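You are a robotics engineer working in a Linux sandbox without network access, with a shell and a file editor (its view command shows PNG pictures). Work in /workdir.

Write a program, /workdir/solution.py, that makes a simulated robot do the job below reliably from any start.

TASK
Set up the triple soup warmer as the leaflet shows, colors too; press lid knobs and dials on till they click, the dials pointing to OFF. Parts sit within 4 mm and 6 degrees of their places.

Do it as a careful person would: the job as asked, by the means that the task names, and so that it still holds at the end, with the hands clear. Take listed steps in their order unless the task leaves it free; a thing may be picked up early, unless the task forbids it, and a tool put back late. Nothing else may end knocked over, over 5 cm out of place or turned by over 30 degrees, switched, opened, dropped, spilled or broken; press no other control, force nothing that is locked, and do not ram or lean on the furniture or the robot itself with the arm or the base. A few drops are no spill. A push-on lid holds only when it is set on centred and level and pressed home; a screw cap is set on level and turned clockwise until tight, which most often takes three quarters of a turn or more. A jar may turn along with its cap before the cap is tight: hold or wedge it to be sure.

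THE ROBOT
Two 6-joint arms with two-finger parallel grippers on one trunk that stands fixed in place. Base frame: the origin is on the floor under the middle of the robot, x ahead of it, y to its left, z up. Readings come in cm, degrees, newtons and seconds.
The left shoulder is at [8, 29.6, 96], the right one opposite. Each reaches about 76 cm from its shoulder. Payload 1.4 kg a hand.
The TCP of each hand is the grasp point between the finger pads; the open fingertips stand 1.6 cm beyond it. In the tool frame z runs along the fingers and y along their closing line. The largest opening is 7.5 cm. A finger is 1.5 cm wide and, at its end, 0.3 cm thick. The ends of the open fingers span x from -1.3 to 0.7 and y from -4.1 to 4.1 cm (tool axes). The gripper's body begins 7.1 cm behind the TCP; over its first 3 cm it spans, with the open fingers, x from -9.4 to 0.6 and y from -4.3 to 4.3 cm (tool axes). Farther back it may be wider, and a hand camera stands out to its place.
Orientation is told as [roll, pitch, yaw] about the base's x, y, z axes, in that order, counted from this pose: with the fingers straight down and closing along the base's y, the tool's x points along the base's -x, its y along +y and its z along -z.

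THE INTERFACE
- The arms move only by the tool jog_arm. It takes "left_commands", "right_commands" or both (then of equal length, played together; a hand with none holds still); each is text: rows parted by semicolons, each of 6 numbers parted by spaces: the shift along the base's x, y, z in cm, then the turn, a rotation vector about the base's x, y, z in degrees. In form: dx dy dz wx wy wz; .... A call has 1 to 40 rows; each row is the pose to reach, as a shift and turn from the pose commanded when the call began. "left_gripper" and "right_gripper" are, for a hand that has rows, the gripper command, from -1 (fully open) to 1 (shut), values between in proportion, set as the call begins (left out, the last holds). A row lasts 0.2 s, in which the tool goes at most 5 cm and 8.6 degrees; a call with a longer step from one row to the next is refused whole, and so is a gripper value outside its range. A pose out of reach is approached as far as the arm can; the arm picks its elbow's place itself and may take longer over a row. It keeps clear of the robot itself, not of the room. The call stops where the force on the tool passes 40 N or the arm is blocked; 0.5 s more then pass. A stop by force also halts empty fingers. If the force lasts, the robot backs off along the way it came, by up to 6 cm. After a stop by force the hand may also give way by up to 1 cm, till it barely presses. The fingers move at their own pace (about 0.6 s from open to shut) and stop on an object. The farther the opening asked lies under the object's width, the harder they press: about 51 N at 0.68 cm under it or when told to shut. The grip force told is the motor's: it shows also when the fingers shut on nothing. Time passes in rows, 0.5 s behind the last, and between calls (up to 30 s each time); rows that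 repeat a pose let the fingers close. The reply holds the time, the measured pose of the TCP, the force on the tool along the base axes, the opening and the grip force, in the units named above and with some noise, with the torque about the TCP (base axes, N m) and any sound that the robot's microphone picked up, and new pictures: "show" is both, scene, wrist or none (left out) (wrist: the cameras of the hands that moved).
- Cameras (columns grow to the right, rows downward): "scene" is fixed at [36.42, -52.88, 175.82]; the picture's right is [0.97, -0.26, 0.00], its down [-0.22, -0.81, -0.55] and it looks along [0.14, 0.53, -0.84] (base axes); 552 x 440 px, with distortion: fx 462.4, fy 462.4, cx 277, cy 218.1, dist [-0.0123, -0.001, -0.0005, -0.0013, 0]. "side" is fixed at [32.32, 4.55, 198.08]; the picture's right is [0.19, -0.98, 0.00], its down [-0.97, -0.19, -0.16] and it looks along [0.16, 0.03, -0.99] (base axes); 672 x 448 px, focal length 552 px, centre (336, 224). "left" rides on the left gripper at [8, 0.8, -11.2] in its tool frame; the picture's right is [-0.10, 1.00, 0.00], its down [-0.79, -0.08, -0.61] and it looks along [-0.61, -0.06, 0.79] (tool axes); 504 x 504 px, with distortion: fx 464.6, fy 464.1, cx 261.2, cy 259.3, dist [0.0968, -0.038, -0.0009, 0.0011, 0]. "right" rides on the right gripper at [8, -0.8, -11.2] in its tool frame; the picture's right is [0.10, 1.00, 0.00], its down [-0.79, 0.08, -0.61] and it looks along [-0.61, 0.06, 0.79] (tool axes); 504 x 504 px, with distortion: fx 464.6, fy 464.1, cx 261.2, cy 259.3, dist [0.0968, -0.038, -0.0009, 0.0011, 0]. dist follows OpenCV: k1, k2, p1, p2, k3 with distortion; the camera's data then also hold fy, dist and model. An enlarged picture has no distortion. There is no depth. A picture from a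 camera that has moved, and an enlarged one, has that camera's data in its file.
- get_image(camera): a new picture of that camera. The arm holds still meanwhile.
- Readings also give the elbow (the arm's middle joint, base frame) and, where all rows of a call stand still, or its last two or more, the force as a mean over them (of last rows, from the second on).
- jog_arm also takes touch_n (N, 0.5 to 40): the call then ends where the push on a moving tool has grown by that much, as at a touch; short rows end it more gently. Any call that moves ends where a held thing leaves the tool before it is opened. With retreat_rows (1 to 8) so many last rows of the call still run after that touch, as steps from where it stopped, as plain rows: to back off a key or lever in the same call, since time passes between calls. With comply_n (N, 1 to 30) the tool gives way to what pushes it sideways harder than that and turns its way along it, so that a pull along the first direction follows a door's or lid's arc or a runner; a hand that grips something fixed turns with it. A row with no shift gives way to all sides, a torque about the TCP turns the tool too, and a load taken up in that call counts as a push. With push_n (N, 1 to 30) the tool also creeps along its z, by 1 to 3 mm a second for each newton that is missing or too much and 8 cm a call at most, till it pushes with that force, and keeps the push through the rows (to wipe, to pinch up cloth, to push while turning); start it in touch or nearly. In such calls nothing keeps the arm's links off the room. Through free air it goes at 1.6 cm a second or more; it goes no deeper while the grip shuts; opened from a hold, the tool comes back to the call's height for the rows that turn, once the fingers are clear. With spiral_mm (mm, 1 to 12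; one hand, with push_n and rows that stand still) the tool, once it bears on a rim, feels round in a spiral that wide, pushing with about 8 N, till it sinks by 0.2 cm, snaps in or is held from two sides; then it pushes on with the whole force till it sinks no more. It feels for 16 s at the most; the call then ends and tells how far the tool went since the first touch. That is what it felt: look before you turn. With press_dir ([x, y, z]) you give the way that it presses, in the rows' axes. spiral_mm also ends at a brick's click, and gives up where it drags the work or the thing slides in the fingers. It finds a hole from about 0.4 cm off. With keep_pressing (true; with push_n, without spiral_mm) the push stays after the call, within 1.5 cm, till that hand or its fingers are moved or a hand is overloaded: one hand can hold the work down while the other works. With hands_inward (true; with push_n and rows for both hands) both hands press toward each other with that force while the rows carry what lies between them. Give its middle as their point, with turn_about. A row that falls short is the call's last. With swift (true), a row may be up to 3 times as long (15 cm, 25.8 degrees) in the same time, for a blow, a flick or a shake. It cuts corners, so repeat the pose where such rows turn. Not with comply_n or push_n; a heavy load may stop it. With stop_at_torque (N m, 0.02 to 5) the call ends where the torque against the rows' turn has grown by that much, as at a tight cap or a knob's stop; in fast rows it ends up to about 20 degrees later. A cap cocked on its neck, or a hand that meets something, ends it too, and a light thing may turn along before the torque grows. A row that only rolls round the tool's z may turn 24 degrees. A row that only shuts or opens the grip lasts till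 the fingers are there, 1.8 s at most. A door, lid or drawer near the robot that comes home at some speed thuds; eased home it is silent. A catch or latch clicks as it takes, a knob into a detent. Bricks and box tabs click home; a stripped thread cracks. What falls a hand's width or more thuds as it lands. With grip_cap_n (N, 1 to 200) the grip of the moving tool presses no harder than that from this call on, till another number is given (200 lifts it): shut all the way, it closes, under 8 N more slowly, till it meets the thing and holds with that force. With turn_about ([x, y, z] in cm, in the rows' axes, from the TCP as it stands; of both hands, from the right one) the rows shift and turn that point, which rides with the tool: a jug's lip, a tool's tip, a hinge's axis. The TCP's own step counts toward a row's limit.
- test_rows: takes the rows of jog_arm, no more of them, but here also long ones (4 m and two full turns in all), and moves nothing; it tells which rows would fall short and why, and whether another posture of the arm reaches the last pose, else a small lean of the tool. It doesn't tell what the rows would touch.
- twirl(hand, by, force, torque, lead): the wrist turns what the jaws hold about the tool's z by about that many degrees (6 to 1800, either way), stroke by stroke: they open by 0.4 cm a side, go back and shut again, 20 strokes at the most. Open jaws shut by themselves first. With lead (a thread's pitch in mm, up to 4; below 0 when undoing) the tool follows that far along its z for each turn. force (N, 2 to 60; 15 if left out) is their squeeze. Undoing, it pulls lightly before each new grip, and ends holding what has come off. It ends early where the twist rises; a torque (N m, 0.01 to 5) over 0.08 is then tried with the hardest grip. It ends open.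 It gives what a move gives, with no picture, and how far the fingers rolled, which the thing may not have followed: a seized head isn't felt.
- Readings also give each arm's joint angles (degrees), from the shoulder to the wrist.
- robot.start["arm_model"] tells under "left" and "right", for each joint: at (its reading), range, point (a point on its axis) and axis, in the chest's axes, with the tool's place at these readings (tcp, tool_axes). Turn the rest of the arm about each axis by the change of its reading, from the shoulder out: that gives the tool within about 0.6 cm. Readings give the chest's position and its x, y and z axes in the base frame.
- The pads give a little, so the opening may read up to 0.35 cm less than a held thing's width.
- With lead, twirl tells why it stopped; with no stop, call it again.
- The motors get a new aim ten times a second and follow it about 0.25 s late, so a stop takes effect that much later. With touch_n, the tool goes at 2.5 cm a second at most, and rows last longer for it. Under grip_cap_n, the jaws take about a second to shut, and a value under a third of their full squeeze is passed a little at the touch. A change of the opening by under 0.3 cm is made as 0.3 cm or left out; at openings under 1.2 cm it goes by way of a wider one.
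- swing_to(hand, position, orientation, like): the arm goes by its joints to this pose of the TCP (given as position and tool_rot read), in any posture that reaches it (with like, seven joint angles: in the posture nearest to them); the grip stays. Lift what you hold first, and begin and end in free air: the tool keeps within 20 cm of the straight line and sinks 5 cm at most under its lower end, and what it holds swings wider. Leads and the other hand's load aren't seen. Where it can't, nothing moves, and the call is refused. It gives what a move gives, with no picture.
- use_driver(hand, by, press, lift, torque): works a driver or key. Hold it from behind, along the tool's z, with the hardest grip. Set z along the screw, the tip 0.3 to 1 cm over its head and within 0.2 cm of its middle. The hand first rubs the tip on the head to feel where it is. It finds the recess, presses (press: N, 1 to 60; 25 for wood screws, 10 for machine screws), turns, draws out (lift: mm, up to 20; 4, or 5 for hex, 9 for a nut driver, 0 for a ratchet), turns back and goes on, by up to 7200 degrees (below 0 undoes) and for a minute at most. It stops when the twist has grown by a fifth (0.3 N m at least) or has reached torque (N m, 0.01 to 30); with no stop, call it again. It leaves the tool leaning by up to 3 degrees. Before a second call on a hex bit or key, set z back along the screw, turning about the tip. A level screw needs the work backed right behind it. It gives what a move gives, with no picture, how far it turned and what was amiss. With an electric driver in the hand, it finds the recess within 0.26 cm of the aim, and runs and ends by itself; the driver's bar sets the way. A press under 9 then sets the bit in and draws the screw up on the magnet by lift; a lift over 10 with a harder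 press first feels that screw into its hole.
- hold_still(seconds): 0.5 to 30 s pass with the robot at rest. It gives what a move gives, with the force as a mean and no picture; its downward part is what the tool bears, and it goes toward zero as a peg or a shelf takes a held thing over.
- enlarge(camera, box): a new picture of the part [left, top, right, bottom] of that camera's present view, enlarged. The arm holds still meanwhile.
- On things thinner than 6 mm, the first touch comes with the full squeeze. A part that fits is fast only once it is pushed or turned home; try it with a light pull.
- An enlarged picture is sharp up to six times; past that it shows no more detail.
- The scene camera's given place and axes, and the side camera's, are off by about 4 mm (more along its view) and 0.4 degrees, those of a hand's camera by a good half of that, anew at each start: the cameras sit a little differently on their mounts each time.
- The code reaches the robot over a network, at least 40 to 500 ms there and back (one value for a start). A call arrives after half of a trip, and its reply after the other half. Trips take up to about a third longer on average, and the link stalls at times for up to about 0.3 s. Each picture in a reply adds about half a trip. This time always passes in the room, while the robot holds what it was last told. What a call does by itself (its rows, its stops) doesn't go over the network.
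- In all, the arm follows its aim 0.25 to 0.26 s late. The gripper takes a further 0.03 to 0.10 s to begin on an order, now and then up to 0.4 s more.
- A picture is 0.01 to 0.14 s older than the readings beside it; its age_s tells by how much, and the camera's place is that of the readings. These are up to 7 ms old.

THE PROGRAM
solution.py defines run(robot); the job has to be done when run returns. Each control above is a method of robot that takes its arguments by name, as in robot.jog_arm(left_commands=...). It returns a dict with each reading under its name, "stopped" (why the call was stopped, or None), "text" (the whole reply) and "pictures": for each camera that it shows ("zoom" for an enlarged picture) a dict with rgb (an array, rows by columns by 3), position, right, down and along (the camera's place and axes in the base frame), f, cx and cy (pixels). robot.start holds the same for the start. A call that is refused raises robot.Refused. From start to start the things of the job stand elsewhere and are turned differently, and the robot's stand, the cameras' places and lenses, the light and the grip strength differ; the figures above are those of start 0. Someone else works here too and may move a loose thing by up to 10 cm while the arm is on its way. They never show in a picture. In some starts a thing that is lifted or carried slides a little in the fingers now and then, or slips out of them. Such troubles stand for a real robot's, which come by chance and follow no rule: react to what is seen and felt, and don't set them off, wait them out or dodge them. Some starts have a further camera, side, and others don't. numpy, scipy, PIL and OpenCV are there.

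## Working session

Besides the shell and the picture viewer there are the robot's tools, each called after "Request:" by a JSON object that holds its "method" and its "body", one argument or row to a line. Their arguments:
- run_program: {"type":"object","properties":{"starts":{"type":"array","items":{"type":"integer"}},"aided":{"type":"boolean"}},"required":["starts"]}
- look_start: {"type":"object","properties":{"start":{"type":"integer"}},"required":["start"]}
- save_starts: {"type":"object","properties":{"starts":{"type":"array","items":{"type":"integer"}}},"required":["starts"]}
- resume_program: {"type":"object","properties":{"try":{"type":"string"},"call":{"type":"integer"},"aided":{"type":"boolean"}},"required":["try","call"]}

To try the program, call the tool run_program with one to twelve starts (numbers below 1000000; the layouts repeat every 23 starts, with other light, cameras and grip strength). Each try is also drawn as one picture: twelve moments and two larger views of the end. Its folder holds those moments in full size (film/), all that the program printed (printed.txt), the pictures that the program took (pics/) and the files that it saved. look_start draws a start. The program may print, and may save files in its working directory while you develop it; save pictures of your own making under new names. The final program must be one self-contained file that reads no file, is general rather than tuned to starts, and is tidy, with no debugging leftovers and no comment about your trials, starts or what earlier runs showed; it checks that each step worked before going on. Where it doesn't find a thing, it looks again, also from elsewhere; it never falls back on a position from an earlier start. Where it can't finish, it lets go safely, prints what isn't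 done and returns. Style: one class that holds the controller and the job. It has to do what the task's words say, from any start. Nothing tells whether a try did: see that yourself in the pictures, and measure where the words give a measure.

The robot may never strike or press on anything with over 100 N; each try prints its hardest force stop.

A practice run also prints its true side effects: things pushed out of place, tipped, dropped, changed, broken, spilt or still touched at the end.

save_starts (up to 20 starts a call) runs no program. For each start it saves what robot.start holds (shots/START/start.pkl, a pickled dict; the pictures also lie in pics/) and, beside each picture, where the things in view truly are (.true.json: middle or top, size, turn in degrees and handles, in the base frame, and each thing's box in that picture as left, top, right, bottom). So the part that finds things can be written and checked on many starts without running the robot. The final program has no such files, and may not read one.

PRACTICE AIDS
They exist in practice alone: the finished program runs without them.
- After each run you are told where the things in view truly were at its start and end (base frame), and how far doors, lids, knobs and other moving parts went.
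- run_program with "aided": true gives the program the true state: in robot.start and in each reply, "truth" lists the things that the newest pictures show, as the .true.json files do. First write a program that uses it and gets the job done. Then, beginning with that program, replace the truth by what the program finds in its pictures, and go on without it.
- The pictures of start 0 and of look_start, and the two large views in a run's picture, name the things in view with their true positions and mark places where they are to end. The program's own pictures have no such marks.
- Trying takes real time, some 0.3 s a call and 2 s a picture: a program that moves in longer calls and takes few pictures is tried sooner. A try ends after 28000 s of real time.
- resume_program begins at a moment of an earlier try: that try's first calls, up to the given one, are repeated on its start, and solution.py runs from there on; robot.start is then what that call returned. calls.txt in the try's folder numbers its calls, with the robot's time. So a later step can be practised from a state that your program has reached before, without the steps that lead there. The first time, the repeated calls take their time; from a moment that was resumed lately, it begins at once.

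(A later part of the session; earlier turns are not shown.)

```bash
cd /workdir; cat > dev/kin.py <<'E'
import numpy as np
from scipy.spatial.transform import Rotation as Rot
R0=np.diag([-1.,1,-1])
def rv(v): return Rot.from_rotvec(np.radians(v)).as_matrix()
def torv(R): return np.degrees(Rot.from_matrix(R).as_rotvec())
def rpy2R(rpy): return Rot.from_euler('xyz',rpy,degrees=True).as_matrix()@R0
def R2rpy(R): return Rot.from_matrix(R@R0).as_euler('xyz',degrees=True)
def toolR(az,tilt,roll=0):
    return rv([0,0,az])@rv([0,-tilt,0])@R0@rv([0,0,roll])
J=[0,1,3,4,5,6]
class Arm:
    def __init__(s,start,h):
        m=start['arm_model'][h]; c=np.array(start['chest position'])
        s.at=np.array(m['at'])[J]; s.rng=np.array(m['range'])[J]
        s.pt=np.array(m['point'])[J]+c; s.ax=np.array(m['axis'])[J]; s.ax/=np.linalg.norm(s.ax,axis=1)[:,None]
        s.tcp=np.array(m['tcp'])+c; 
        u,_,vt=np.linalg.svd(np.array(m['tool_axes']).T); s.R=u@vt
    def fk(s,q,full=False):
        R=np.eye(3);t=np.zeros(3);P=[];A=[]
        Rs=Rot.from_rotvec(s.ax*np.radians(q-s.at)[:,None]).as_matrix()
        for i in range(6):
            P.append(R@s.pt[i]+t);A.append(R@s.ax[i])
            t=t+R@(s.pt[i]-Rs[i]@s.pt[i]);R=R@Rs[i]
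        p=R@s.tcp+t
        if full: return p,R@s.R,np.array(P),np.array(A)
        return p,R@s.R
    def ik(s,p,R,q=None,margin=0):
        q=np.array(s.at if q is None else q,float)
        for it in range(60):
            pp,RR,P,A=s.fk(q,True)
            e=np.r_[p-pp,np.radians(torv(R@RR.T))*20]
            if np.abs(e).max()<1e-3: break
            Jm=np.vstack([np.cross(A,pp-P).T,A.T*20])
            dq=np.degrees(Jm.T@np.linalg.solve(Jm@Jm.T+0.5*np.eye(6),e))
            dq*=min(1,15/np.abs(dq).max())
            q=np.clip(q+dq,s.rng[:,0]+margin,s.rng[:,1]-margin)
        return q,np.linalg.norm(e)
E
cat > dev/reach.py <<'E'
import pickle,sys; sys.path.insert(0,'dev')
from kin import *
d=pickle.load(open('shots/0/start.pkl','rb'))
A={h:Arm(d,h) for h in('left','right')}
print(A['left'].R, rpy2R(d['left_tool_rot']))
print(A['right'].R, rpy2R(d['right_tool_rot']))
def rng(h,p,az=None):
    b=A[h].pt[0]
    if az is None: az=np.degrees(np.arctan2(p[1]-b[1],p[0]-b[0]))
    ok=[]
    for t in range(-20,95,5):
        q,e=A[h].ik(np.array(p,float),toolR(az,t),margin=2)
        if e<0.05: ok.append((t,q))
    if not ok: return f'{h} {p} az {az:.0f}: none'
    return f'{h} {p} az {az:.0f}: tilt {ok[0][0]}..{ok[-1][0]} q {ok[0][1].round(0)} {ok[-1][1].round(0)}'
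for p in [(46,-9,76),(46,-13.5,76),(46,-18,76),(55.5,27.8,79),(55.5,14.8,79),(55.5,1.8,79),(46,1,78),(46,36,82),(72.5,31,86),(72.5,18,86),(72.5,5,86),(72.5,5,92),(74,11,85),(50,51,81),(66,31,83),(66,18,83),(66,5,83),(61,5,83),(61,5,92),(66,5,87),(64,66,82),(63.7,-13.2,78),(63.7,-26.8,78),(49.3,-26.8,78)]:
    for h in A:
        r=rng(h,p)
        if 'none' not in r: print(r)
E
python3 dev/reach.py
```

```text
[[-0.99996371  0.00372623  0.00766136]
 [ 0.00377366  0.99997375  0.0061856 ]
 [-0.00763811  0.00621428 -0.99995152]] [[-0.99996954  0.00344183  0.00700542]
 [ 0.00349057  0.99996971  0.00695685]
 [-0.00698126  0.00698109 -0.99995126]]
[[-0.99984537  0.00416769 -0.01708389]
 [ 0.00443286  0.99986984 -0.01551312]
 [ 0.01701701 -0.01558645 -0.99973371]] [[-0.99983399  0.00496119 -0.01753226]
 [ 0.00523517  0.99986436 -0.01561573]
 [ 0.01745241 -0.01570493 -0.99972435]]
left (46, -9, 76) az -44: tilt 20..85 q [44. 71. 43. 46. 90.  0.] [ 44.  66. 114. -84.  90.   0.]
right (46, -9, 76) az 28: tilt -5..70 q [28. 71. 45. 70. 90.  0.] [ 28.  49. 140. -79.  90.   0.]
left (46, -13.5, 76) az -47: tilt 25..90 q [47. 78. 31. 47. 90.  0.] [ 47.  72. 104. -85.  90.   0.]
right (46, -13.5, 76) az 22: tilt -10..70 q [22. 72. 44. 74. 90.  0.] [ 22.  48. 144. -83.  90.   0.]
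left (46, -18, 76) az -50: tilt 35..90 q [50. 75. 39. 31. 90.  0.] [ 50.  74.  93. -78.  90.   0.]
right (46, -18, 76) az 17: tilt -15..65 q [17. 75. 40. 80. 90.  0.] [ 17.  43. 147. -75.  90.   0.]
left (55.5, 27.8, 79) az -3: tilt 5..80 q [ 3. 69. 39. 67. 90. -0.] [  3.  52. 133. -85.  90.   0.]
right (55.5, 27.8, 79) az 49: tilt 85..90 q [ 49. 102.  14. -21.  90.   0.] [ 49. 104.  14. -28.  90.   0.]
left (55.5, 14.8, 79) az -17: tilt 10..80 q [17. 70. 38. 62. 90.  0.] [ 17.  53. 128. -80.  90.   0.]
right (55.5, 14.8, 79) az 42: tilt 45..90 q [42. 78. 32. 25. 90.  0.] [ 42.  74.  82. -66.  90.   0.]
left (55.5, 1.8, 79) az -30: tilt 20..85 q [30. 77. 25. 58. 90.  0.] [ 30.  60. 114. -79.  90.   0.]
right (55.5, 1.8, 79) az 33: tilt 25..90 q [33. 75. 30. 50. 90.  0.] [ 33.  65. 108. -83.  90.   0.]
left (46, 1, 78) az -36: tilt 5..75 q [36. 69. 42. 64. 90. -0.] [ 36.  50. 132. -77.  90.   0.]
right (46, 1, 78) az 38: tilt 5..80 q [38. 76. 27. 72. 90.  0.] [ 38.  54. 130. -84.  90.   0.]
left (46, 36, 82) az 9: tilt -15..75 q [-9. 65. 46. 84. 90. -0.] [ -9.  35. 156. -86.  90.   0.]
left (72.5, 31, 86) az 1: tilt 45..90 q [-1. 78. 15. 42. 90.  0.] [ -1.  61.  89. -60.  90.   0.]
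left (72.5, 18, 86) az -10: tilt 50..90 q [10. 70. 35. 25. 90.  0.] [ 10.  63.  85. -58.  90.   0.]
left (72.5, 5, 86) az -21: tilt 60..90 q [21. 73. 35. 12. 90.  0.] [ 21.  69.  71. -50.  90.   0.]
right (72.5, 5, 86) az 28: tilt 75..90 q [28. 81. 30. -7. 90.  0.] [ 28.  80.  47. -37.  90.   0.]
left (72.5, 5, 92) az -21: tilt 65..90 q [21. 65. 41.  9. 90.  0.] [ 21.  61.  72. -43.  90.   0.]
right (72.5, 5, 92) az 28: tilt 75..90 q [28. 79. 22.  4. 90.  0.] [ 28.  72.  50. -32.  90.   0.]
left (74, 11, 85) az -16: tilt 60..90 q [16. 71. 41.  8. 90.  0.] [ 16.  70.  72. -52.  90.   0.]
left (50, 51, 81) az 26: tilt 5..80 q [-26.  65.  43.  67.  90.  -0.] [-26.  46. 137. -83.  90.   0.]
left (66, 31, 83) az 1: tilt 30..90 q [-1. 69. 34. 47. 90.  0.] [ -1.  58. 108. -77.  90.   0.]
left (66, 18, 83) az -11: tilt 35..90 q [11. 65. 44. 36. 90.  0.] [ 11.  60. 105. -74.  90.   0.]
right (66, 18, 83) az 39: tilt 90..90 q [ 39.  96.  21. -27.  90.   0.] [ 39.  96.  21. -27.  90.   0.]
left (66, 5, 83) az -23: tilt 40..90 q [23. 79. 18. 43. 90.  0.] [ 23.  64.  93. -67.  90.   0.]
right (66, 5, 83) az 30: tilt 55..90 q [30. 73. 38. 14. 90.  0.] [ 30.  71.  76. -57.  90.   0.]
left (61, 5, 83) az -24: tilt 30..90 q [24. 72. 29. 50. 90.  0.] [ 24.  59. 107. -76.  90.   0.]
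right (61, 5, 83) az 32: tilt 45..90 q [32. 67. 44. 24. 90.  0.] [ 32.  64.  92. -66.  90.   0.]
left (61, 5, 92) az -24: tilt 35..90 q [24. 66. 20. 59. 90.  0.] [ 24.  43. 110. -63.  90.   0.]
right (61, 5, 92) az 32: tilt 50..90 q [32. 58. 44. 28. 90.  0.] [ 32.  50.  95. -55.  90.   0.]
left (66, 5, 87) az -23: tilt 45..90 q [23. 65. 39. 31. 90.  0.] [ 23.  57.  95. -62.  90.   0.]
right (66, 5, 87) az 30: tilt 55..90 q [30. 72. 32. 21. 90.  0.] [ 30.  65.  78. -53.  90.   0.]
left (64, 66, 82) az 32: tilt 50..90 q [-32.  75.  33.  22.  90.   0.] [-32.  71.  80. -60.  90.   0.]
left (63.7, -13.2, 78) az -37: tilt 60..90 q [37. 89. 21. 10. 90.  0.] [ 37.  85.  57. -52.  90.   0.]
right (63.7, -13.2, 78) az 16: tilt 30..90 q [16. 71. 41. 38. 90.  0.] [ 16.  68. 103. -82.  90.   0.]
right (63.7, -26.8, 78) az 3: tilt 25..85 q [ 3. 69. 43. 43. 90.  0.] [  3.  63. 111. -78.  90.   0.]
left (49.3, -26.8, 78) az -53: tilt 60..90 q [53. 83. 34.  4. 90.  0.] [ 53.  84.  61. -54.  90.   0.]
right (49.3, -26.8, 78) az 4: tilt -10..70 q [ 4. 71. 41. 78. 90.  0.] [  4.  43. 146. -78.  90.   0.]
```

```bash
cd /workdir; cat > dev/ctl.py <<'E'
import numpy as np,pickle
from kin import *
class Ctl:
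    def __init__(s,robot):
        s.robot=robot; s.r=robot.start
        s.A={h:Arm(robot.start,h) for h in('left','right')}
        s.log=[]
    def pose(s,h):
        return np.array(s.r[h+'_position'],float),rpy2R(s.r[h+'_tool_rot'])
    def q(s,h): return np.array(s.r[h+'_joint angles'])[J]
    def jog(s,h,d,w=(0,0,0),step=3.,astep=6.,hold=0,**kw):
        d=np.array(d,float);w=np.array(w,float)
        n=int(max(1,np.ceil(max(np.linalg.norm(d)/step,np.linalg.norm(w)/astep))))
        rows=[np.r_[d,w]*(i+1)/n for i in range(n)]+[np.r_[d,w]]*hold
        if 'grip' in kw: kw[h+'_gripper']=kw.pop('grip')
        s.r=s.robot.jog_arm(**{h+'_commands':';'.join(' '.join('%.3f'%x for x in r) for r in rows)},**kw)
        if s.r['stopped']: print('STOP',s.r['stopped'])
        return s.r
    def goto(s,h,p,R,it=2,tol=0.1,verbose=False,**kw):
        for i in range(it):
            p0,Rc=s.pose(h); d=np.array(p)-p0; w=torv(R@Rc.T)
            if i and np.linalg.norm(d)<tol and np.linalg.norm(w)<tol*5: break
            s.jog(h,d,w,**kw)
            p0,Rc=s.pose(h)
            if verbose: print('  err',(p0-p).round(2),torv(Rc@R.T).round(1),'F',s.r[h+'_wrist_force'],'t',s.r['t'])
    def shot(s,cam,box=None,tag=''):
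        r=s.robot.get_image(camera=cam) if box is None else s.robot.enlarge(camera=cam,box=[int(b) for b in box])
        pic=r['pictures'][cam if box is None else 'zoom']
        s.log.append(dict(tag=tag,cam=cam,box=box,pic=pic,r={k:v for k,v in s.r.items() if k!='pictures'},truth=r.get('truth')))
        return pic
    def save(s,name='log.pkl'): pickle.dump(s.log,open(name,'wb'))
E
cat > solution.py <<'E'
import sys,os
sys.path.insert(0,'/workdir/dev')
from ctl import *
def run(robot):
    print(os.getcwd())
    c=Ctl(robot)
    L='left';R='right'
    for p,az,t in [((48,18,102),-15,0),((50,30,92),0,0),((50,17,92),-15,5),((50,4,92),-30,10),((60,30,94),0,25),((60,12,94),-18,30),((44,29,92),0,-15),((42,10,90),-20,-10),((38,29,86),0,30),((37,10,84),-20,30),((46,50,96),25,0),((44,50,88),25,30),((32,40,100),0,0)]:
        print(p,az,t)
        c.goto(L,p,toolR(az,t),it=4,verbose=True)
        c.shot(L,tag=f'{p} {az} {t}')
    print(c.r['text'])
    for p,az,t in [((44,-20,98),10,0),((45,-14,86),20,-10),((40,-13,82),20,25),((47,-27,85),0,10),((42,-27,82),0,35),((50,0,92),30,20),((30,-40,100),0,0)]:
        print(p,az,t)
        c.goto(R,p,toolR(az,t),it=2,verbose=True)
        c.shot(R,tag=f'{p} {az} {t}')
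    c.save()
E
```

```text
(no output)
```

Request:
{"method": "run_program", "body": {
  "starts": [0]
}}

```text
start 0: the program ran to its end; ended at 78 s after 83 calls; force stops 0; side effects: none; picture: runs/004_start0/film.png
truly, at the start (base frame, cm): warmer base middle [64.3, 18.0, 77.6], turned -90.0 degrees; small cream crock middle [63.9, 49.6, 78.4], turned -88.0 degrees; small crock lid middle [63.7, -13.2, 76.8], turned -90.0 degrees; lid rest middle [46.1, 35.9, 78.9], turned -88.0 degrees; potato soup marker middle [47.0, 0.9, 76.7], turned -88.0 degrees; small red crock middle [49.1, 62.8, 78.4], turned -88.0 degrees; small crock lid middle [49.3, -26.8, 76.8], turned -90.0 degrees; lid rest middle [46.3, 28.9, 78.9], turned -88.0 degrees; chili soup marker middle [46.6, 14.9, 76.7], turned -88.0 degrees; small green crock middle [63.5, 63.2, 78.4], turned -88.0 degrees; small crock lid middle [63.7, -26.8, 76.8], turned -90.0 degrees; lid rest middle [46.5, 21.9, 78.9], turned -88.0 degrees; pea soup marker middle [46.8, 7.9, 76.7], turned -88.0 degrees; steel spoon cup middle [49.5, 49.3, 78.8], turned -88.0 degrees; black lid knob middle [52.0, -9.0, 76.0], turned -90.0 degrees; white heat dial middle [46.0, -9.0, 75.7], turned -65.0 degrees
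truly, at the end (base frame, cm): warmer base middle [64.3, 18.0, 77.6], turned -90.0 degrees; small cream crock middle [63.9, 49.6, 78.4], turned -88.0 degrees; small crock lid middle [63.7, -13.2, 76.8], turned -90.0 degrees; lid rest middle [46.1, 35.9, 78.9], turned -88.0 degrees; potato soup marker middle [47.0, 0.9, 76.7], turned -88.0 degrees; small red crock middle [49.1, 62.8, 78.4], turned -88.0 degrees; small crock lid middle [49.3, -26.8, 76.8], turned -90.0 degrees; lid rest middle [46.3, 28.9, 78.9], turned -88.0 degrees; chili soup marker middle [46.6, 14.9, 76.7], turned -88.0 degrees; small green crock middle [63.5, 63.2, 78.4], turned -88.0 degrees; small crock lid middle [63.7, -26.8, 76.8], turned -90.0 degrees; lid rest middle [46.5, 21.9, 78.9], turned -88.0 degrees; pea soup marker middle [46.8, 7.9, 76.7], turned -88.0 degrees; steel spoon cup middle [49.5, 49.3, 78.8], turned -88.0 degrees; black lid knob middle [52.0, -9.0, 76.0], turned -90.0 degrees; white heat dial middle [46.0, -9.0, 75.7], turned -65.0 degrees
.5, -2.4] t 45.8
  err [-0.75 -2.35 -0.84] [ 0.2 -2.7 -2.1] F [-2.6, -1.5, -1.9] t 46.6
(44, 50, 88) 25 30
  err [-0.24  0.18 -0.74] [-0.1  1.9  0.5] F [2.0, 1.5, 0.1] t 48.3
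  err [-0.09  0.15  0.05] [0.2 0.1 0.1] F [2.5, 1.7, 0.3] t 49.1
  err [-0.06  0.11  0.04] [0.2 0.1 0.1] F [0.4, 1.0, 0.0] t 49.9
  err [-0.02  0.09 -0.01] [-0.1 -0.3 -0. ] F [-0.4, -2.0, 0.2] t 50.8
(32, 40, 100) 0 0
  err [ 0.16 -0.22 -0.17] [-1.4 -0.2  0.6] F [0.4, 0.0, -0.7] t 52.8
  err [ 0.1  -0.03 -0.06] [0. 0. 0.] F [0.9, 0.2, -0.6] t 53.6
  err [ 0.08 -0.01  0.1 ] [ 0.1 -0.4  0. ] F [0.3, 0.5, -0.2] t 54.4
  err [-0.12  0.    0.21] [ 0.1 -0.  -0.1] F [0.8, -0.6, -1.0] t 55.3
t: 55.3
left_position: [31.88, 40.0, 100.21]
left_tool_rot: [0.1, 0.0, -0.1]
left_wrist_force: [0.8, -0.6, -1.0]
left_torque: [0.0, 0.02, 0.04]
left_finger_gap: 7.5
left_grip_force: 0.1
left_joint angles: [-18.2, 10.3, 0.0, 88.3, 81.4, 90.0, -18.3]
left_elbow: [12.41, 32.1, 122.0]
right_position: [28.06, -43.25, 100.79]
right_tool_rot: [-0.9, 1.0, -0.2]
right_wrist_force: [0.4, 0.5, 0.3]
right_torque: [-0.01, 0.0, -0.02]
right_finger_gap: 7.5
right_grip_force: 0.1
right_joint angles: [-25.9, 5.9, 0.0, 92.2, 82.4, 91.3, -25.7]
right_elbow: [10.19, -32.1, 122.29]
left joints allow a turn about the tool's z of: [100.0, -140.0]
chest position: [-0.0, -0.0, 96.02]
chest axes: [[1.0, 0.0, 0.0], [0.0, 1.0, 0.0], [0.0, 0.0, 1.0]]
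(44, -20, 98) 10 0
  err [ 0.41 -0.68  0.03] [ 0.5 -3.3 -0.2] F [-4.9, -1.1, -2.2] t 58.1
  err [ 0.46 -0.58  0.07] [ 0.5 -3.4 -0.1] F [-0.8, -0.1, 0.6] t 58.9
(45, -14, 86) 20 -10
  err [ 0.35 -0.6   1.05] [ 0.9 -3.3 -2.4] F [-4.1, -0.9, -0.6] t 60.6
  err [ 0.45 -0.33  0.89] [ 0.9 -3.5 -1.8] F [-2.9, -1.2, -0.6] t 61.3
(40, -13, 82) 20 25
  err [-2.08 -0.55 -0.17] [-2.4  6.5  1.1] F [2.2, 0.6, -0.5] t 63.2
  err [-0.18  0.11 -0.1 ] [-0.   0.1  0.3] F [0.8, 0.6, -0.1] t 64.2
(47, -27, 85) 0 10
  err [ 0.3  -0.06  0.62] [-0.3 -2.3 -0.7] F [-3.5, 0.1, 0.7] t 66.1
  err [ 0.05 -0.09 -0.01] [-0.3  0.3 -0.5] F [-2.6, -0.3, 0.2] t 66.9
(42, -27, 82) 0 35
  err [-0.17  0.05 -0.67] [0.7 1.6 0.5] F [1.5, 0.4, 0.5] t 68.6
  err [-0.03  0.05 -0.01] [-0.2 -0.1  0.4] F [2.9, -0.2, -0.9] t 69.5
(50, 0, 92) 30 20
  err [ 0.52 -0.1   1.38] [ 1.  -2.8 -1. ] F [-4.4, -2.9, -1.3] t 72.2
  err [ 0.09 -0.02 -0.14] [-0.5  0.2 -0.1] F [-2.8, -2.1, 0.3] t 73.1
(30, -40, 100) 0 0
  err [-0.48  0.3  -1.31] [1.5 1.8 0.5] F [0.9, 0.4, -0.5] t 77.0
  err [-0.02 -0.08 -0.07] [0.1 0.4 0.5] F [-1.2, 1.5, -1.8] t 77.8
```

```bash
cd /workdir; head -60 runs/004_start0/printed.txt; ls runs/004_start0; cat > dev/sheet.py <<'E'
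import sys,cv2,numpy as np,glob
def sheet(ims,cols,out,scale=1,labels=None):
    h=max(i.shape[0] for i in ims);w=max(i.shape[1] for i in ims)
    L=[]
    for k,i in enumerate(ims):
        m=np.zeros((h,w,3),np.uint8);m[:i.shape[0],:i.shape[1]]=i
        if scale!=1: m=cv2.resize(m,None,fx=scale,fy=scale,interpolation=cv2.INTER_AREA if scale<1 else cv2.INTER_CUBIC)
        cv2.putText(m,str(labels[k] if labels else k),(4,16),0,0.55,(0,255,255),2);L.append(m)
    while len(L)%cols: L.append(L[0]*0)
    cv2.imwrite(out,np.vstack([np.hstack(L[i:i+cols]) for i in range(0,len(L),cols)]))
if __name__=='__main__':
    run=sys.argv[1];idx=sys.argv[2].split(',');cols=int(sys.argv[3]);sc=float(sys.argv[4]) if len(sys.argv)>4 else 1
    d=glob.glob(f'/workdir/runs/{run}*')[0]
    fs=[]
    for i in idx:
        if '-' in i: a,b=i.split('-'); r=range(int(a),int(b)+1)
        else: r=[int(i)]
        for k in r: fs+=sorted(glob.glob(f'{d}/pics/{k:03d}_*.png'))
    sheet([cv2.imread(f) for f in fs],cols,'/workdir/v/s.png',sc,[f.split('/')[-1][:-4] for f in fs])
E
ls runs/004_start0/pics | head -30; python3 dev/sheet.py 004 1-6 3
```

```text
/workdir/runs/004_start0
(48, 18, 102) -15 0
  err [-10.92   4.06  -0.12] [-0.1 -1.5 10.4] F [-2.6, 0.0, -0.9] t 1.3
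  err [-10.55   3.96  -0.31] [-0.  -1.2 10.1] F [-1.9, 0.8, -1.5] t 2.1
  err [-10.02   3.69  -0.46] [-0.  -1.3  9.3] F [-0.9, 1.4, -0.1] t 2.9
  err [-9.49  3.57 -0.54] [-0.1 -1.5  9.1] F [-1.7, 0.5, -1.5] t 3.6
(50, 30, 92) 0 0
  err [ 0.07 -0.23  0.19] [ 0.4 -0.5 -0.7] F [-5.5, -0.1, -1.7] t 5.5
  err [-0.07  0.02 -0.05] [ 0.1  0.1 -0.3] F [-3.5, -0.5, -1.2] t 6.3
(50, 17, 92) -15 5
  err [-0.14  0.35 -0.19] [-0.4  0.9 -0.2] F [1.7, 0.0, 0.0] t 8.0
  err [-0.03 -0.04 -0.29] [-0.3  0.5 -0. ] F [-3.5, 0.9, -0.9] t 8.8
  err [ 0.13 -0.07 -0.03] [-0.4 -0.1  0.3] F [4.6, -1.4, 1.4] t 9.6
  err [ 0.02 -0.02 -0.04] [0.2 0.  0. ] F [2.4, -1.2, -0.4] t 10.3
(50, 4, 92) -30 10
  err [-0.21  5.11  0.61] [0.2 0.9 6.1] F [-1.6, 0.0, -0.3] t 11.8
  err [-0.26  4.4   0.4 ] [0.1 0.6 5.4] F [-1.7, 0.0, -0.1] t 12.6
  err [-0.39  3.97 -0.29] [0.2 0.9 4.8] F [1.2, -0.2, 0.7] t 13.4
  err [-0.28  3.4   0.47] [-0.4 -0.3  4.2] F [-1.8, 1.3, 0.8] t 14.2
(60, 30, 94) 0 25
  err [-0.16  0.   -0.05] [1.1 0.2 0.1] F [-2.1, -0.8, -0.2] t 16.7
  err [ 0.02 -0.14 -0.19] [ 0.   0.3 -0.2] F [-1.3, -0.4, -0.5] t 17.5
  err [ 0.06  0.12 -0.23] [0.  0.2 0. ] F [-1.6, -1.0, -0.9] t 18.2
  err [ 0.03  0.06 -0.18] [0.  0.2 0. ] F [0.9, -0.7, 1.0] t 19.0
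(60, 12, 94) -18 30
  err [-0.02  0.09  0.87] [-0.7 -0.7 -0.1] F [-4.7, 1.9, -1.5] t 21.1
  err [ 0.06  0.   -0.21] [-0.2  0.4 -0.1] F [2.3, -0.7, -0.6] t 22.2
  err [-0.05 -0.01 -0.95] [ 0.3  0.7 -0.1] F [2.7, -1.1, 1.1] t 23.0
  err [-0.15  0.01 -0.53] [ 0.2  0.7 -0.1] F [-3.3, 0.5, -0.9] t 23.8
(44, 29, 92) 0 -15
  err [ 5.3  -5.82  0.51] [ -1.5 -15.2  -6.1] F [6.2, -2.0, 0.3] t 25.8
  err [ 4.   -4.51  0.32] [ -1.3 -12.6  -4.6] F [6.3, -0.9, 1.8] t 26.5
  err [ 3.09 -3.82  0.06] [ -1.2 -10.6  -3.8] F [4.8, -0.3, 1.2] t 27.3
  err [ 2.49 -3.36  0.07] [-1.  -9.5 -3.2] F [-3.6, 0.0, -0.4] t 28.1
(42, 10, 90) -20 -10
  err [1.05 3.69 1.48] [-1.7 -2.9  3.3] F [0.3, 0.0, 0.4] t 29.8
  err [0.56 2.8  0.99] [-1.4 -2.2  2.6] F [-1.3, 0.2, -0.8] t 30.6
  err [0.37 2.13 0.51] [-1.1 -1.9  2. ] F [-3.1, 1.7, -0.7] t 31.4
  err [0.18 1.63 0.17] [-0.9 -1.3  1.8] F [-2.0, 1.8, 0.0] t 32.1
(38, 29, 86) 0 30
  err [-0.01 -0.19 -0.32] [0.3 0.8 0.5] F [1.8, -1.3, 0.5] t 34.4
  err [-0.03  0.1  -0.06] [ 0.3  0.1 -0. ] F [1.6, -0.3, 0.3] t 35.2
  err [0.01 0.   0.02] [-0.1 -0.1 -0.2] F [1.4, 0.0, 0.1] t 36.0
(37, 10, 84) -20 30
  err [-0.55  0.38  0.23] [-0.4 -0.1 -0.5] F [-2.1, 1.9, 0.5] t 38.1
  err [ 0.22 -0.03  0.  ] [-0.5 -0.  -0.1] F [-2.3, 1.0, -0.8] t 39.0
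  err [ 0.25 -0.2   0.1 ] [ 0.  -0.4 -0.1] F [-1.2, 1.3, 0.6] t 39.7
  err [ 0.24 -0.2   0.11] [-0.1 -0.4  0.1] F [-0.6, -0.2, -0.1] t 40.5
(46, 50, 96) 25 0
  err [-0.68 -2.75 -0.87] [ 0.1 -2.7 -2.4] F [-4.0, -1.4, -0.8] t 44.3
  err [-0.7  -2.69 -0.85] [ 0.2 -2.7 -2.4] F [-1.7, -1.4, -0.3] t 45.0
  err [-0.75 -2.49 -0.87] [ 0.1 -2.6 -2.2] F [-5.5, -2.5, -2.4] t 45.8
  err [-0.75 -2.35 -0.84] [ 0.2 -2.7 -2.1] F [-2.6, -1.5, -1.9] t 46.6
(44, 50, 88) 25 30
  err [-0.24  0.18 -0.74] [-0.1  1.9  0.5] F [2.0, 1.5, 0.1] t 48.3
  err [-0.09  0.15  0.05] [0.2 0.1 0.1] F [2.5, 1.7, 0.3] t 49.1
  err [-0.06  0.11  0.04] [0.2 0.1 0.1] F [0.4, 1.0, 0.0] t 49.9
  err [-0.02  0.09 -0.01] [-0.1 -0.3 -0. ] F [-0.4, -2.0, 0.2] t 50.8
(32, 40, 100) 0 0
  err [ 0.16 -0.22 -0.17] [-1.4 -0.2  0.6] F [0.4, 0.0, -0.7] t 52.8
calls.txt
film
film.png
log.pkl
pics
printed.txt
solution.py
000_left.json
000_left.png
000_right.json
000_right.png
000_scene.json
000_scene.png
000_side.json
000_side.png
005_left.json
005_left.png
009_left.json
009_left.png
014_left.json
014_left.png
020_left.json
020_left.png
026_left.json
026_left.png
032_left.json
032_left.png
038_left.json
038_left.png
043_left.json
043_left.png
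048_left.json
048_left.png
054_left.json
054_left.png
060_left.json
060_left.png
```

```bash
cd /workdir; python3 dev/sheet.py 004 9-54 3; cp v/s.png v/s1.png; python3 dev/sheet.py 004 60-90 3
```

```text
(no output)
```

View /workdir/v/s1.png

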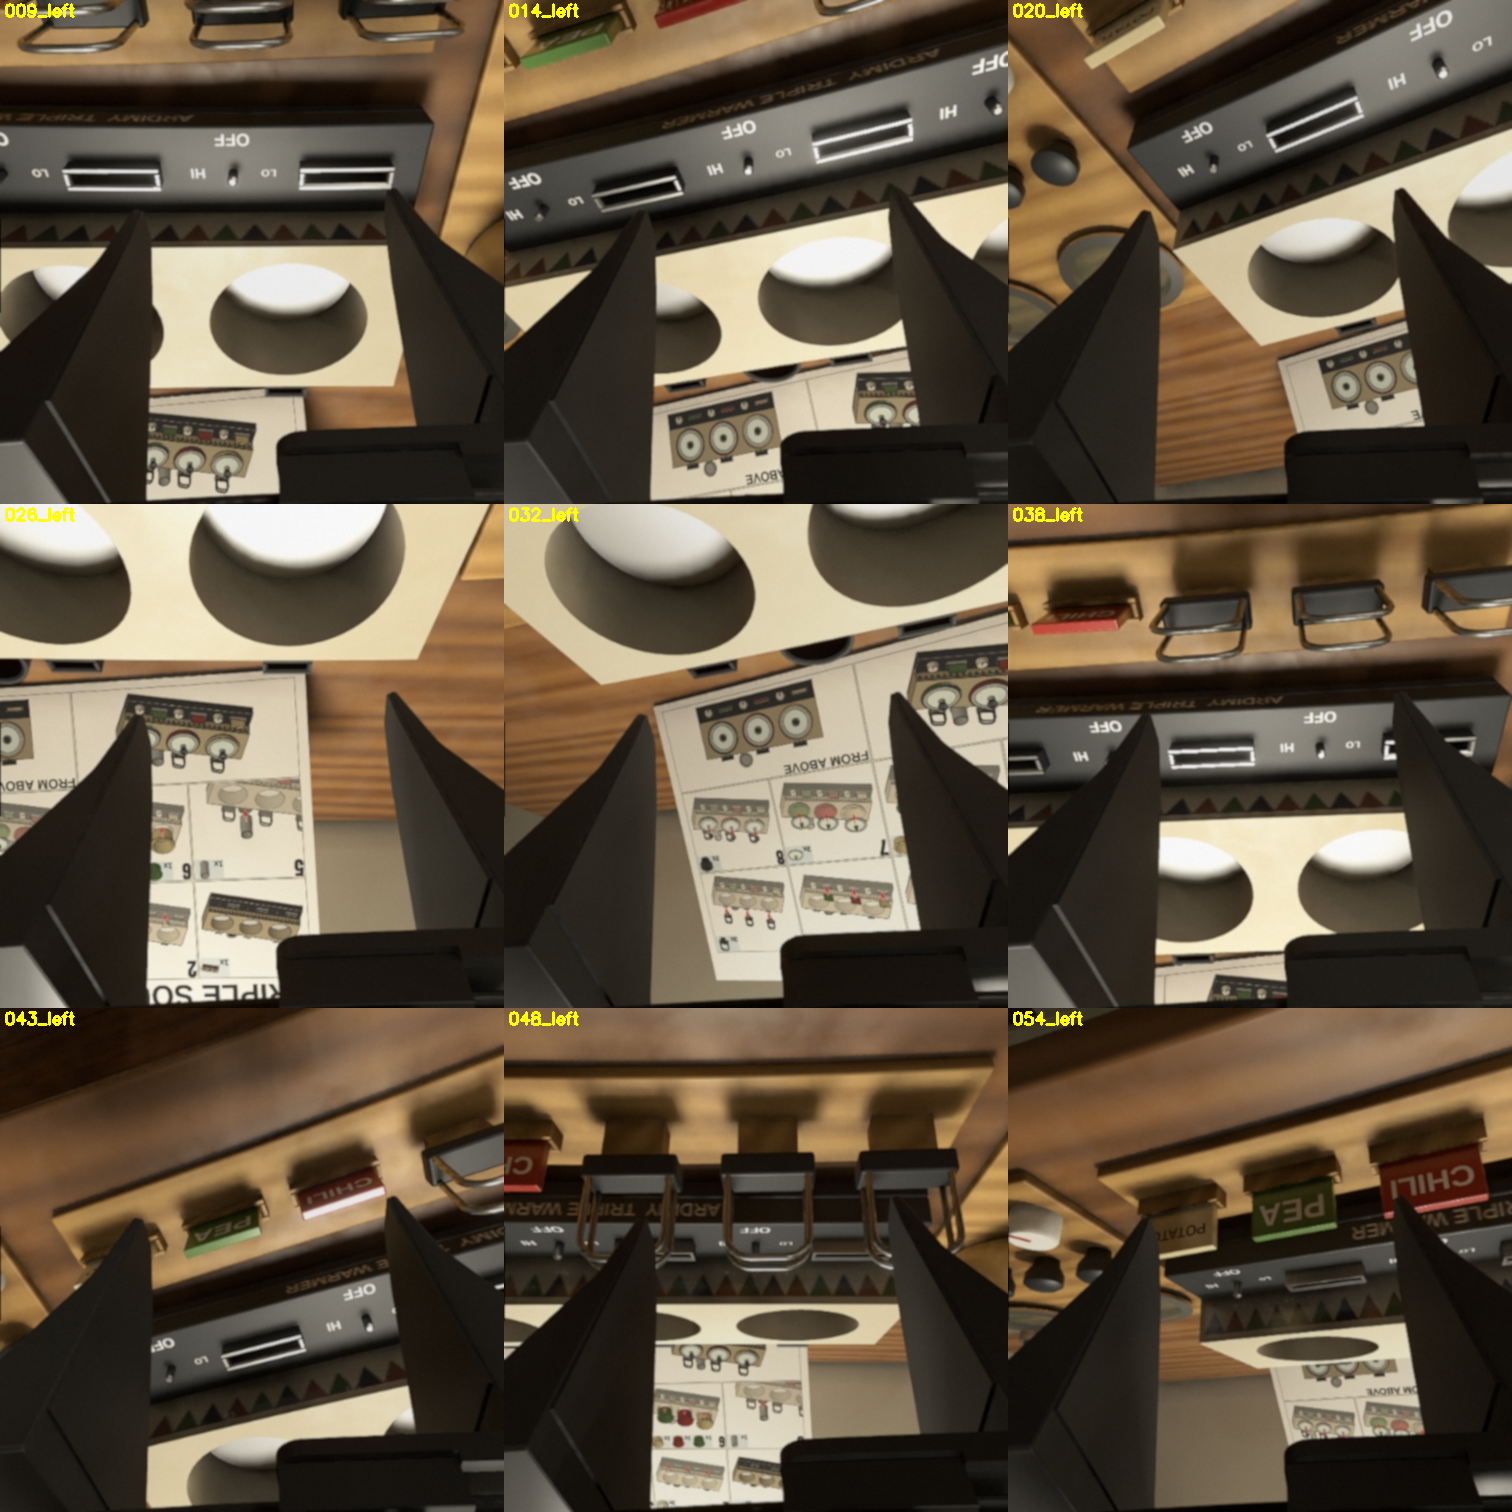

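View /workdir/v/s.png

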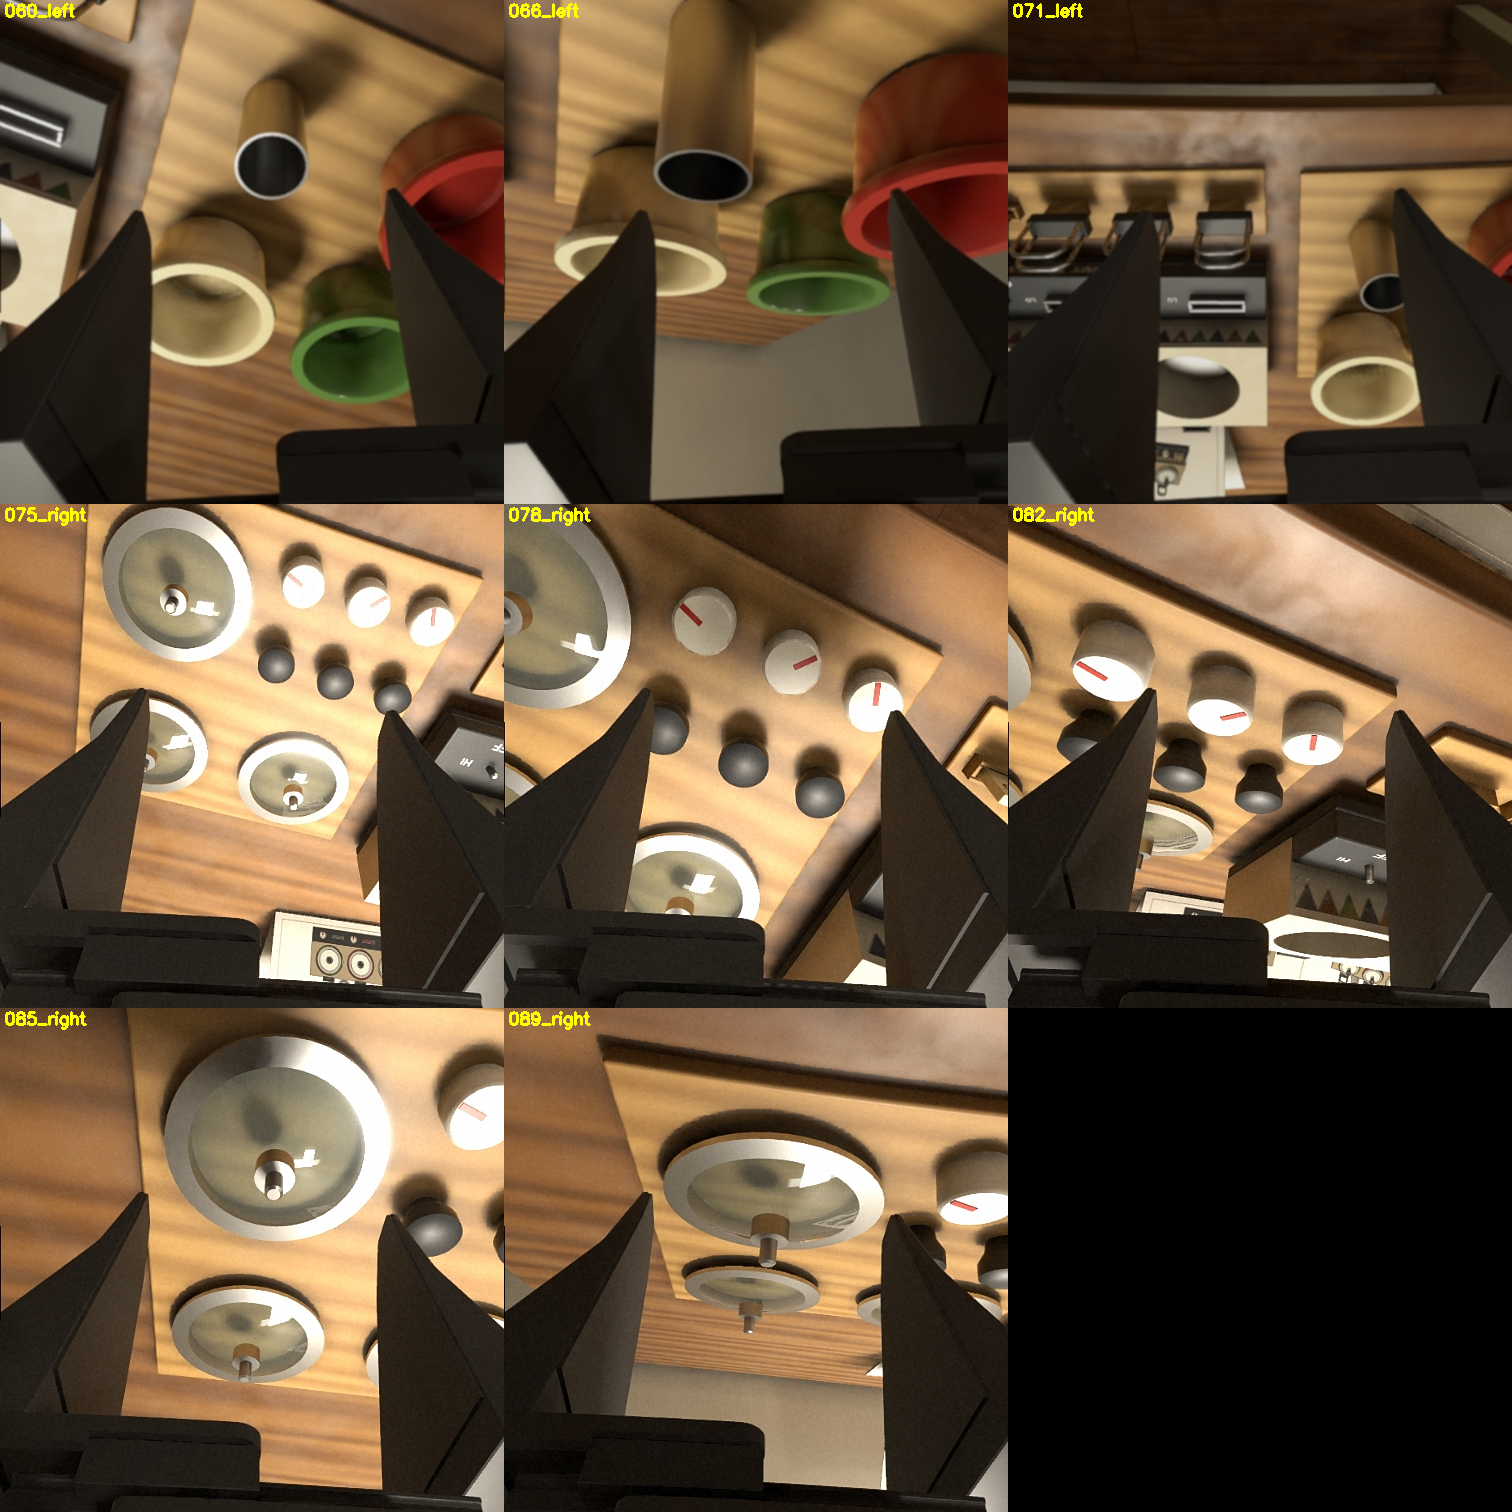

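```bash
cd /workdir; cat > dev/cam.py <<'E'
import numpy as np,cv2
class Cam:
    def __init__(s,p):
        s.rgb=p['rgb']; s.pos=np.array(p['position'],float)
        u,_,vt=np.linalg.svd(np.array([p['right'],p['down'],p['along']],float).T); s.R=u@vt
        s.f=np.array([p['f'],p.get('fy',p['f'])]); s.c=np.array([p['cx'],p['cy']],float)
        s.dist=np.array(p['dist'],float) if 'dist' in p else np.zeros(5)
    def pix(s,X):
        x=X[...,0]/X[...,2];y=X[...,1]/X[...,2];r=np.minimum(x*x+y*y,1.2);k1,k2,p1,p2,k3=s.dist
        g=1+r*(k1+r*(k2+r*k3))
        return np.stack([x*g+2*p1*x*y+p2*(r+2*x*x),y*g+p1*(r+2*y*y)+2*p2*x*y],-1)*s.f+s.c
    def proj(s,P): return s.pix((np.asarray(P,float)-s.pos)@s.R)
    def ray(s,uv):
        K=np.array([[s.f[0],0,s.c[0]],[0,s.f[1],s.c[1]],[0,0,1]])
        n=cv2.undistortPoints(np.asarray(uv,float).reshape(-1,1,2),K,s.dist).reshape(-1,2)
        return np.c_[n,np.ones(len(n))]@s.R.T
    def onz(s,uv,z):
        d=s.ray(uv); return s.pos+d*((z-s.pos[2])/d[:,2])[:,None]
def zoombox(cam,P,half):
    uv=cam.proj(P); r=half*cam.f[0]/((np.array(P)-cam.pos)@cam.R[:,2]); H,W=cam.rgb.shape[:2]
    rx=r*W/H
    return [max(0,uv[0]-rx),max(0,uv[1]-r),min(W,uv[0]+rx),min(H,uv[1]+r)]
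E
cat > solution.py <<'E'
import sys,os
sys.path.insert(0,'/workdir/dev')
from ctl import *
from cam import *
def run(robot):
    c=Ctl(robot)
    L='left';R='right'
    c.goto(L,(22,45,100),toolR(20,0),it=1)
    T={t['name']:np.array(t['centre']) for t in robot.start['truth']}
    for cn in('scene','side'):
        cam=Cam(c.shot(cn))
        b=T['warmer base']
        for P,h in [(b,22),(b+[0,-12,1],11),(b+[0,12,1],11),(b+[9,-9,1],6),(b+[-9,-13,1],6),(T['chili soup marker']+[0,3,2],7),(T['white heat dial']+[3,-4,0],7),(T['steel spoon cup']+[7,7,0],15),((49.3,-26.8,77),7),((92,12,88),22)]:
            try: c.shot(cn,zoombox(cam,P,h))
            except Exception as e: print(e)
    c.save()
E
```

```text
(no output)
```

Request:
{"method": "run_program", "body": {
  "starts": [0,14,15],
  "aided": true
}}

```text
start 0: the program ran to its end; ended at 5 s after 23 calls; force stops 0; side effects: none; picture: runs/005_start0/film.png
truly, at the start (base frame, cm): warmer base middle [64.3, 18.0, 77.6], turned -90.0 degrees; small cream crock middle [63.9, 49.6, 78.4], turned -88.0 degrees; small crock lid middle [63.7, -13.2, 76.8], turned -90.0 degrees; lid rest middle [46.1, 35.9, 78.9], turned -88.0 degrees; potato soup marker middle [47.0, 0.9, 76.7], turned -88.0 degrees; small red crock middle [49.1, 62.8, 78.4], turned -88.0 degrees; small crock lid middle [49.3, -26.8, 76.8], turned -90.0 degrees; lid rest middle [46.3, 28.9, 78.9], turned -88.0 degrees; chili soup marker middle [46.6, 14.9, 76.7], turned -88.0 degrees; small green crock middle [63.5, 63.2, 78.4], turned -88.0 degrees; small crock lid middle [63.7, -26.8, 76.8], turned -90.0 degrees; lid rest middle [46.5, 21.9, 78.9], turned -88.0 degrees; pea soup marker middle [46.8, 7.9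, 76.7], turned -88.0 degrees; steel spoon cup middle [49.5, 49.3, 78.8], turned -88.0 degrees; black lid knob middle [52.0, -9.0, 76.0], turned -90.0 degrees; white heat dial middle [46.0, -9.0, 75.7], turned -65.0 degrees
truly, at the end (base frame, cm): warmer base middle [64.3, 18.0, 77.6], turned -90.0 degrees; small cream crock middle [63.9, 49.6, 78.4], turned -88.0 degrees; small crock lid middle [63.7, -13.2, 76.8], turned -90.0 degrees; lid rest middle [46.1, 35.9, 78.9], turned -88.0 degrees; potato soup marker middle [47.0, 0.9, 76.7], turned -88.0 degrees; small red crock middle [49.1, 62.8, 78.4], turned -88.0 degrees; small crock lid middle [49.3, -26.8, 76.8], turned -90.0 degrees; lid rest middle [46.3, 28.9, 78.9], turned -88.0 degrees; chili soup marker middle [46.6, 14.9, 76.7], turned -88.0 degrees; small green crock middle [63.5, 63.2, 78.4], turned -88.0 degrees; small crock lid middle [63.7, -26.8, 76.8], turned -90.0 degrees; lid rest middle [46.5, 21.9, 78.9], turned -88.0 degrees; pea soup marker middle [46.8, 7.9, 76.7], turned -88.0 degrees; steel spoon cup middle [49.5, 49.3, 78.8], turned -88.0 degrees; black lid knob middle [52.0, -9.0, 76.0], turned -90.0 degrees; white heat dial middle [46.0, -9.0, 75.7], turned -65.0 degrees

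start 14: the program ran to its end; ended at 9 s after 23 calls; force stops 0; side effects: none; picture: runs/005_start14/film.png
truly, at the start (base frame, cm): warmer base middle [64.3, 18.0, 77.6], turned -90.0 degrees; small cream crock middle [65.4, 50.6, 78.4], turned -91.0 degrees; small crock lid middle [63.7, -13.2, 76.8], turned -90.0 degrees; lid rest middle [44.7, 34.2, 78.9], turned -88.0 degrees; potato soup marker middle [45.9, -0.8, 76.7], turned -88.0 degrees; small red crock middle [51.3, 64.5, 78.4], turned -91.0 degrees; small crock lid middle [49.3, -26.8, 76.8], turned -90.0 degrees; lid rest middle [45.0, 27.2, 78.9], turned -88.0 degrees; chili soup marker middle [45.4, 13.2, 76.7], turned -88.0 degrees; small green crock middle [65.7, 64.2, 78.4], turned -91.0 degrees; small crock lid middle [63.7, -26.8, 76.8], turned -90.0 degrees; lid rest middle [45.2, 20.2, 78.9], turned -88.0 degrees; pea soup marker middle [45.7, 6.2, 76.7], turned -88.0 degrees; steel spoon cup middle [51.0, 50.9, 78.8], turned -91.0 degrees; black lid knob middle [52.0, -9.0, 76.0], turned -90.0 degrees; white heat dial middle [46.0, -9.0, 75.7], turned -65.0 degrees
truly, at the end (base frame, cm): warmer base middle [64.3, 18.0, 77.6], turned -90.0 degrees; small cream crock middle [65.4, 50.6, 78.4], turned -91.0 degrees; small crock lid middle [63.7, -13.2, 76.8], turned -90.0 degrees; lid rest middle [44.7, 34.2, 78.9], turned -88.0 degrees; potato soup marker middle [45.9, -0.8, 76.7], turned -88.0 degrees; small red crock middle [51.3, 64.5, 78.4], turned -91.0 degrees; small crock lid middle [49.3, -26.8, 76.8], turned -90.0 degrees; lid rest middle [45.0, 27.2, 78.9], turned -88.0 degrees; chili soup marker middle [45.4, 13.2, 76.7], turned -88.0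 degrees; small green crock middle [65.7, 64.2, 78.4], turned -91.0 degrees; small crock lid middle [63.7, -26.8, 76.8], turned -90.0 degrees; lid rest middle [45.2, 20.2, 78.9], turned -88.0 degrees; pea soup marker middle [45.7, 6.2, 76.7], turned -88.0 degrees; steel spoon cup middle [51.0, 50.9, 78.8], turned -91.0 degrees; black lid knob middle [52.0, -9.0, 76.0], turned -90.0 degrees; white heat dial middle [46.0, -9.0, 75.7], turned -65.0 degrees

start 15: the program ran to its end; ended at 5 s after 23 calls; force stops 0; side effects: none; picture: runs/005_start15/film.png
truly, at the start (base frame, cm): warmer base middle [64.3, 18.0, 77.6], turned -90.0 degrees; small cream crock middle [63.8, 50.0, 78.4], turned -89.0 degrees; small crock lid middle [63.7, -13.2, 76.8], turned -90.0 degrees; lid rest middle [46.4, 36.5, 78.9], turned -91.0 degrees; potato soup marker middle [45.8, 1.5, 76.7], turned -91.0 degrees; small red crock middle [49.2, 63.4, 78.4], turned -89.0 degrees; small crock lid middle [49.3, -26.8, 76.8], turned -90.0 degrees; lid rest middle [46.3, 29.5, 78.9], turned -91.0 degrees; chili soup marker middle [46.0, 15.5, 76.7], turned -91.0 degrees; small green crock middle [63.6, 63.6, 78.4], turned -89.0 degrees; small crock lid middle [63.7, -26.8, 76.8], turned -90.0 degrees; lid rest middle [46.2, 22.5, 78.9], turned -91.0 degrees; pea soup marker middle [45.9, 8.5, 76.7], turned -91.0 degrees; steel spoon cup middle [49.4, 49.8, 78.8], turned -89.0 degrees; black lid knob middle [52.0, -9.0, 76.0], turned -90.0 degrees; white heat dial middle [46.0, -9.0, 75.7], turned -65.0 degrees
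truly, at the end (base frame, cm): warmer base middle [64.3, 18.0, 77.6], turned -90.0 degrees; small cream crock middle [63.8, 50.0, 78.4], turned -89.0 degrees; small crock lid middle [63.7, -13.2, 76.8], turned -90.0 degrees; lid rest middle [46.4, 36.5, 78.9], turned -91.0 degrees; potato soup marker middle [45.8, 1.5, 76.7], turned -91.0 degrees; small red crock middle [49.2, 63.4, 78.4], turned -89.0 degrees; small crock lid middle [49.3, -26.8, 76.8], turned -90.0 degrees; lid rest middle [46.3, 29.5, 78.9], turned -91.0 degrees; chili soup marker middle [46.0, 15.5, 76.7], turned -91.0 degrees; small green crock middle [63.6, 63.6, 78.4], turned -89.0 degrees; small crock lid middle [63.7, -26.8, 76.8], turned -90.0 degrees; lid rest middle [46.2, 22.5, 78.9], turned -91.0 degrees; pea soup marker middle [45.9, 8.5, 76.7], turned -91.0 degrees; steel spoon cup middle [49.4, 49.8, 78.8], turned -89.0 degrees; black lid knob middle [52.0, -9.0, 76.0], turned -90.0 degrees; white heat dial middle [46.0, -9.0, 75.7], turned -65.0 degrees
```

```bash
cd /workdir; python3 - <<'E'
import sys;sys.path.insert(0,'dev')
from sheet import *
f=lambda r,i:cv2.imread(glob.glob(f'runs/{r}/pics/{i:03d}_*.png')[0])
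sheet([f('005_start14',4),f('005_start14',6),f('005_start14',7),f('005_start14',8),f('005_start15',6),f('005_start15',8)],3,'v/s.png')
sheet([f('005_start0',17),f('005_start0',18),f('005_start0',19),f('005_start0',22)],2,'v/s1.png')
E
```

```text
(no output)
```

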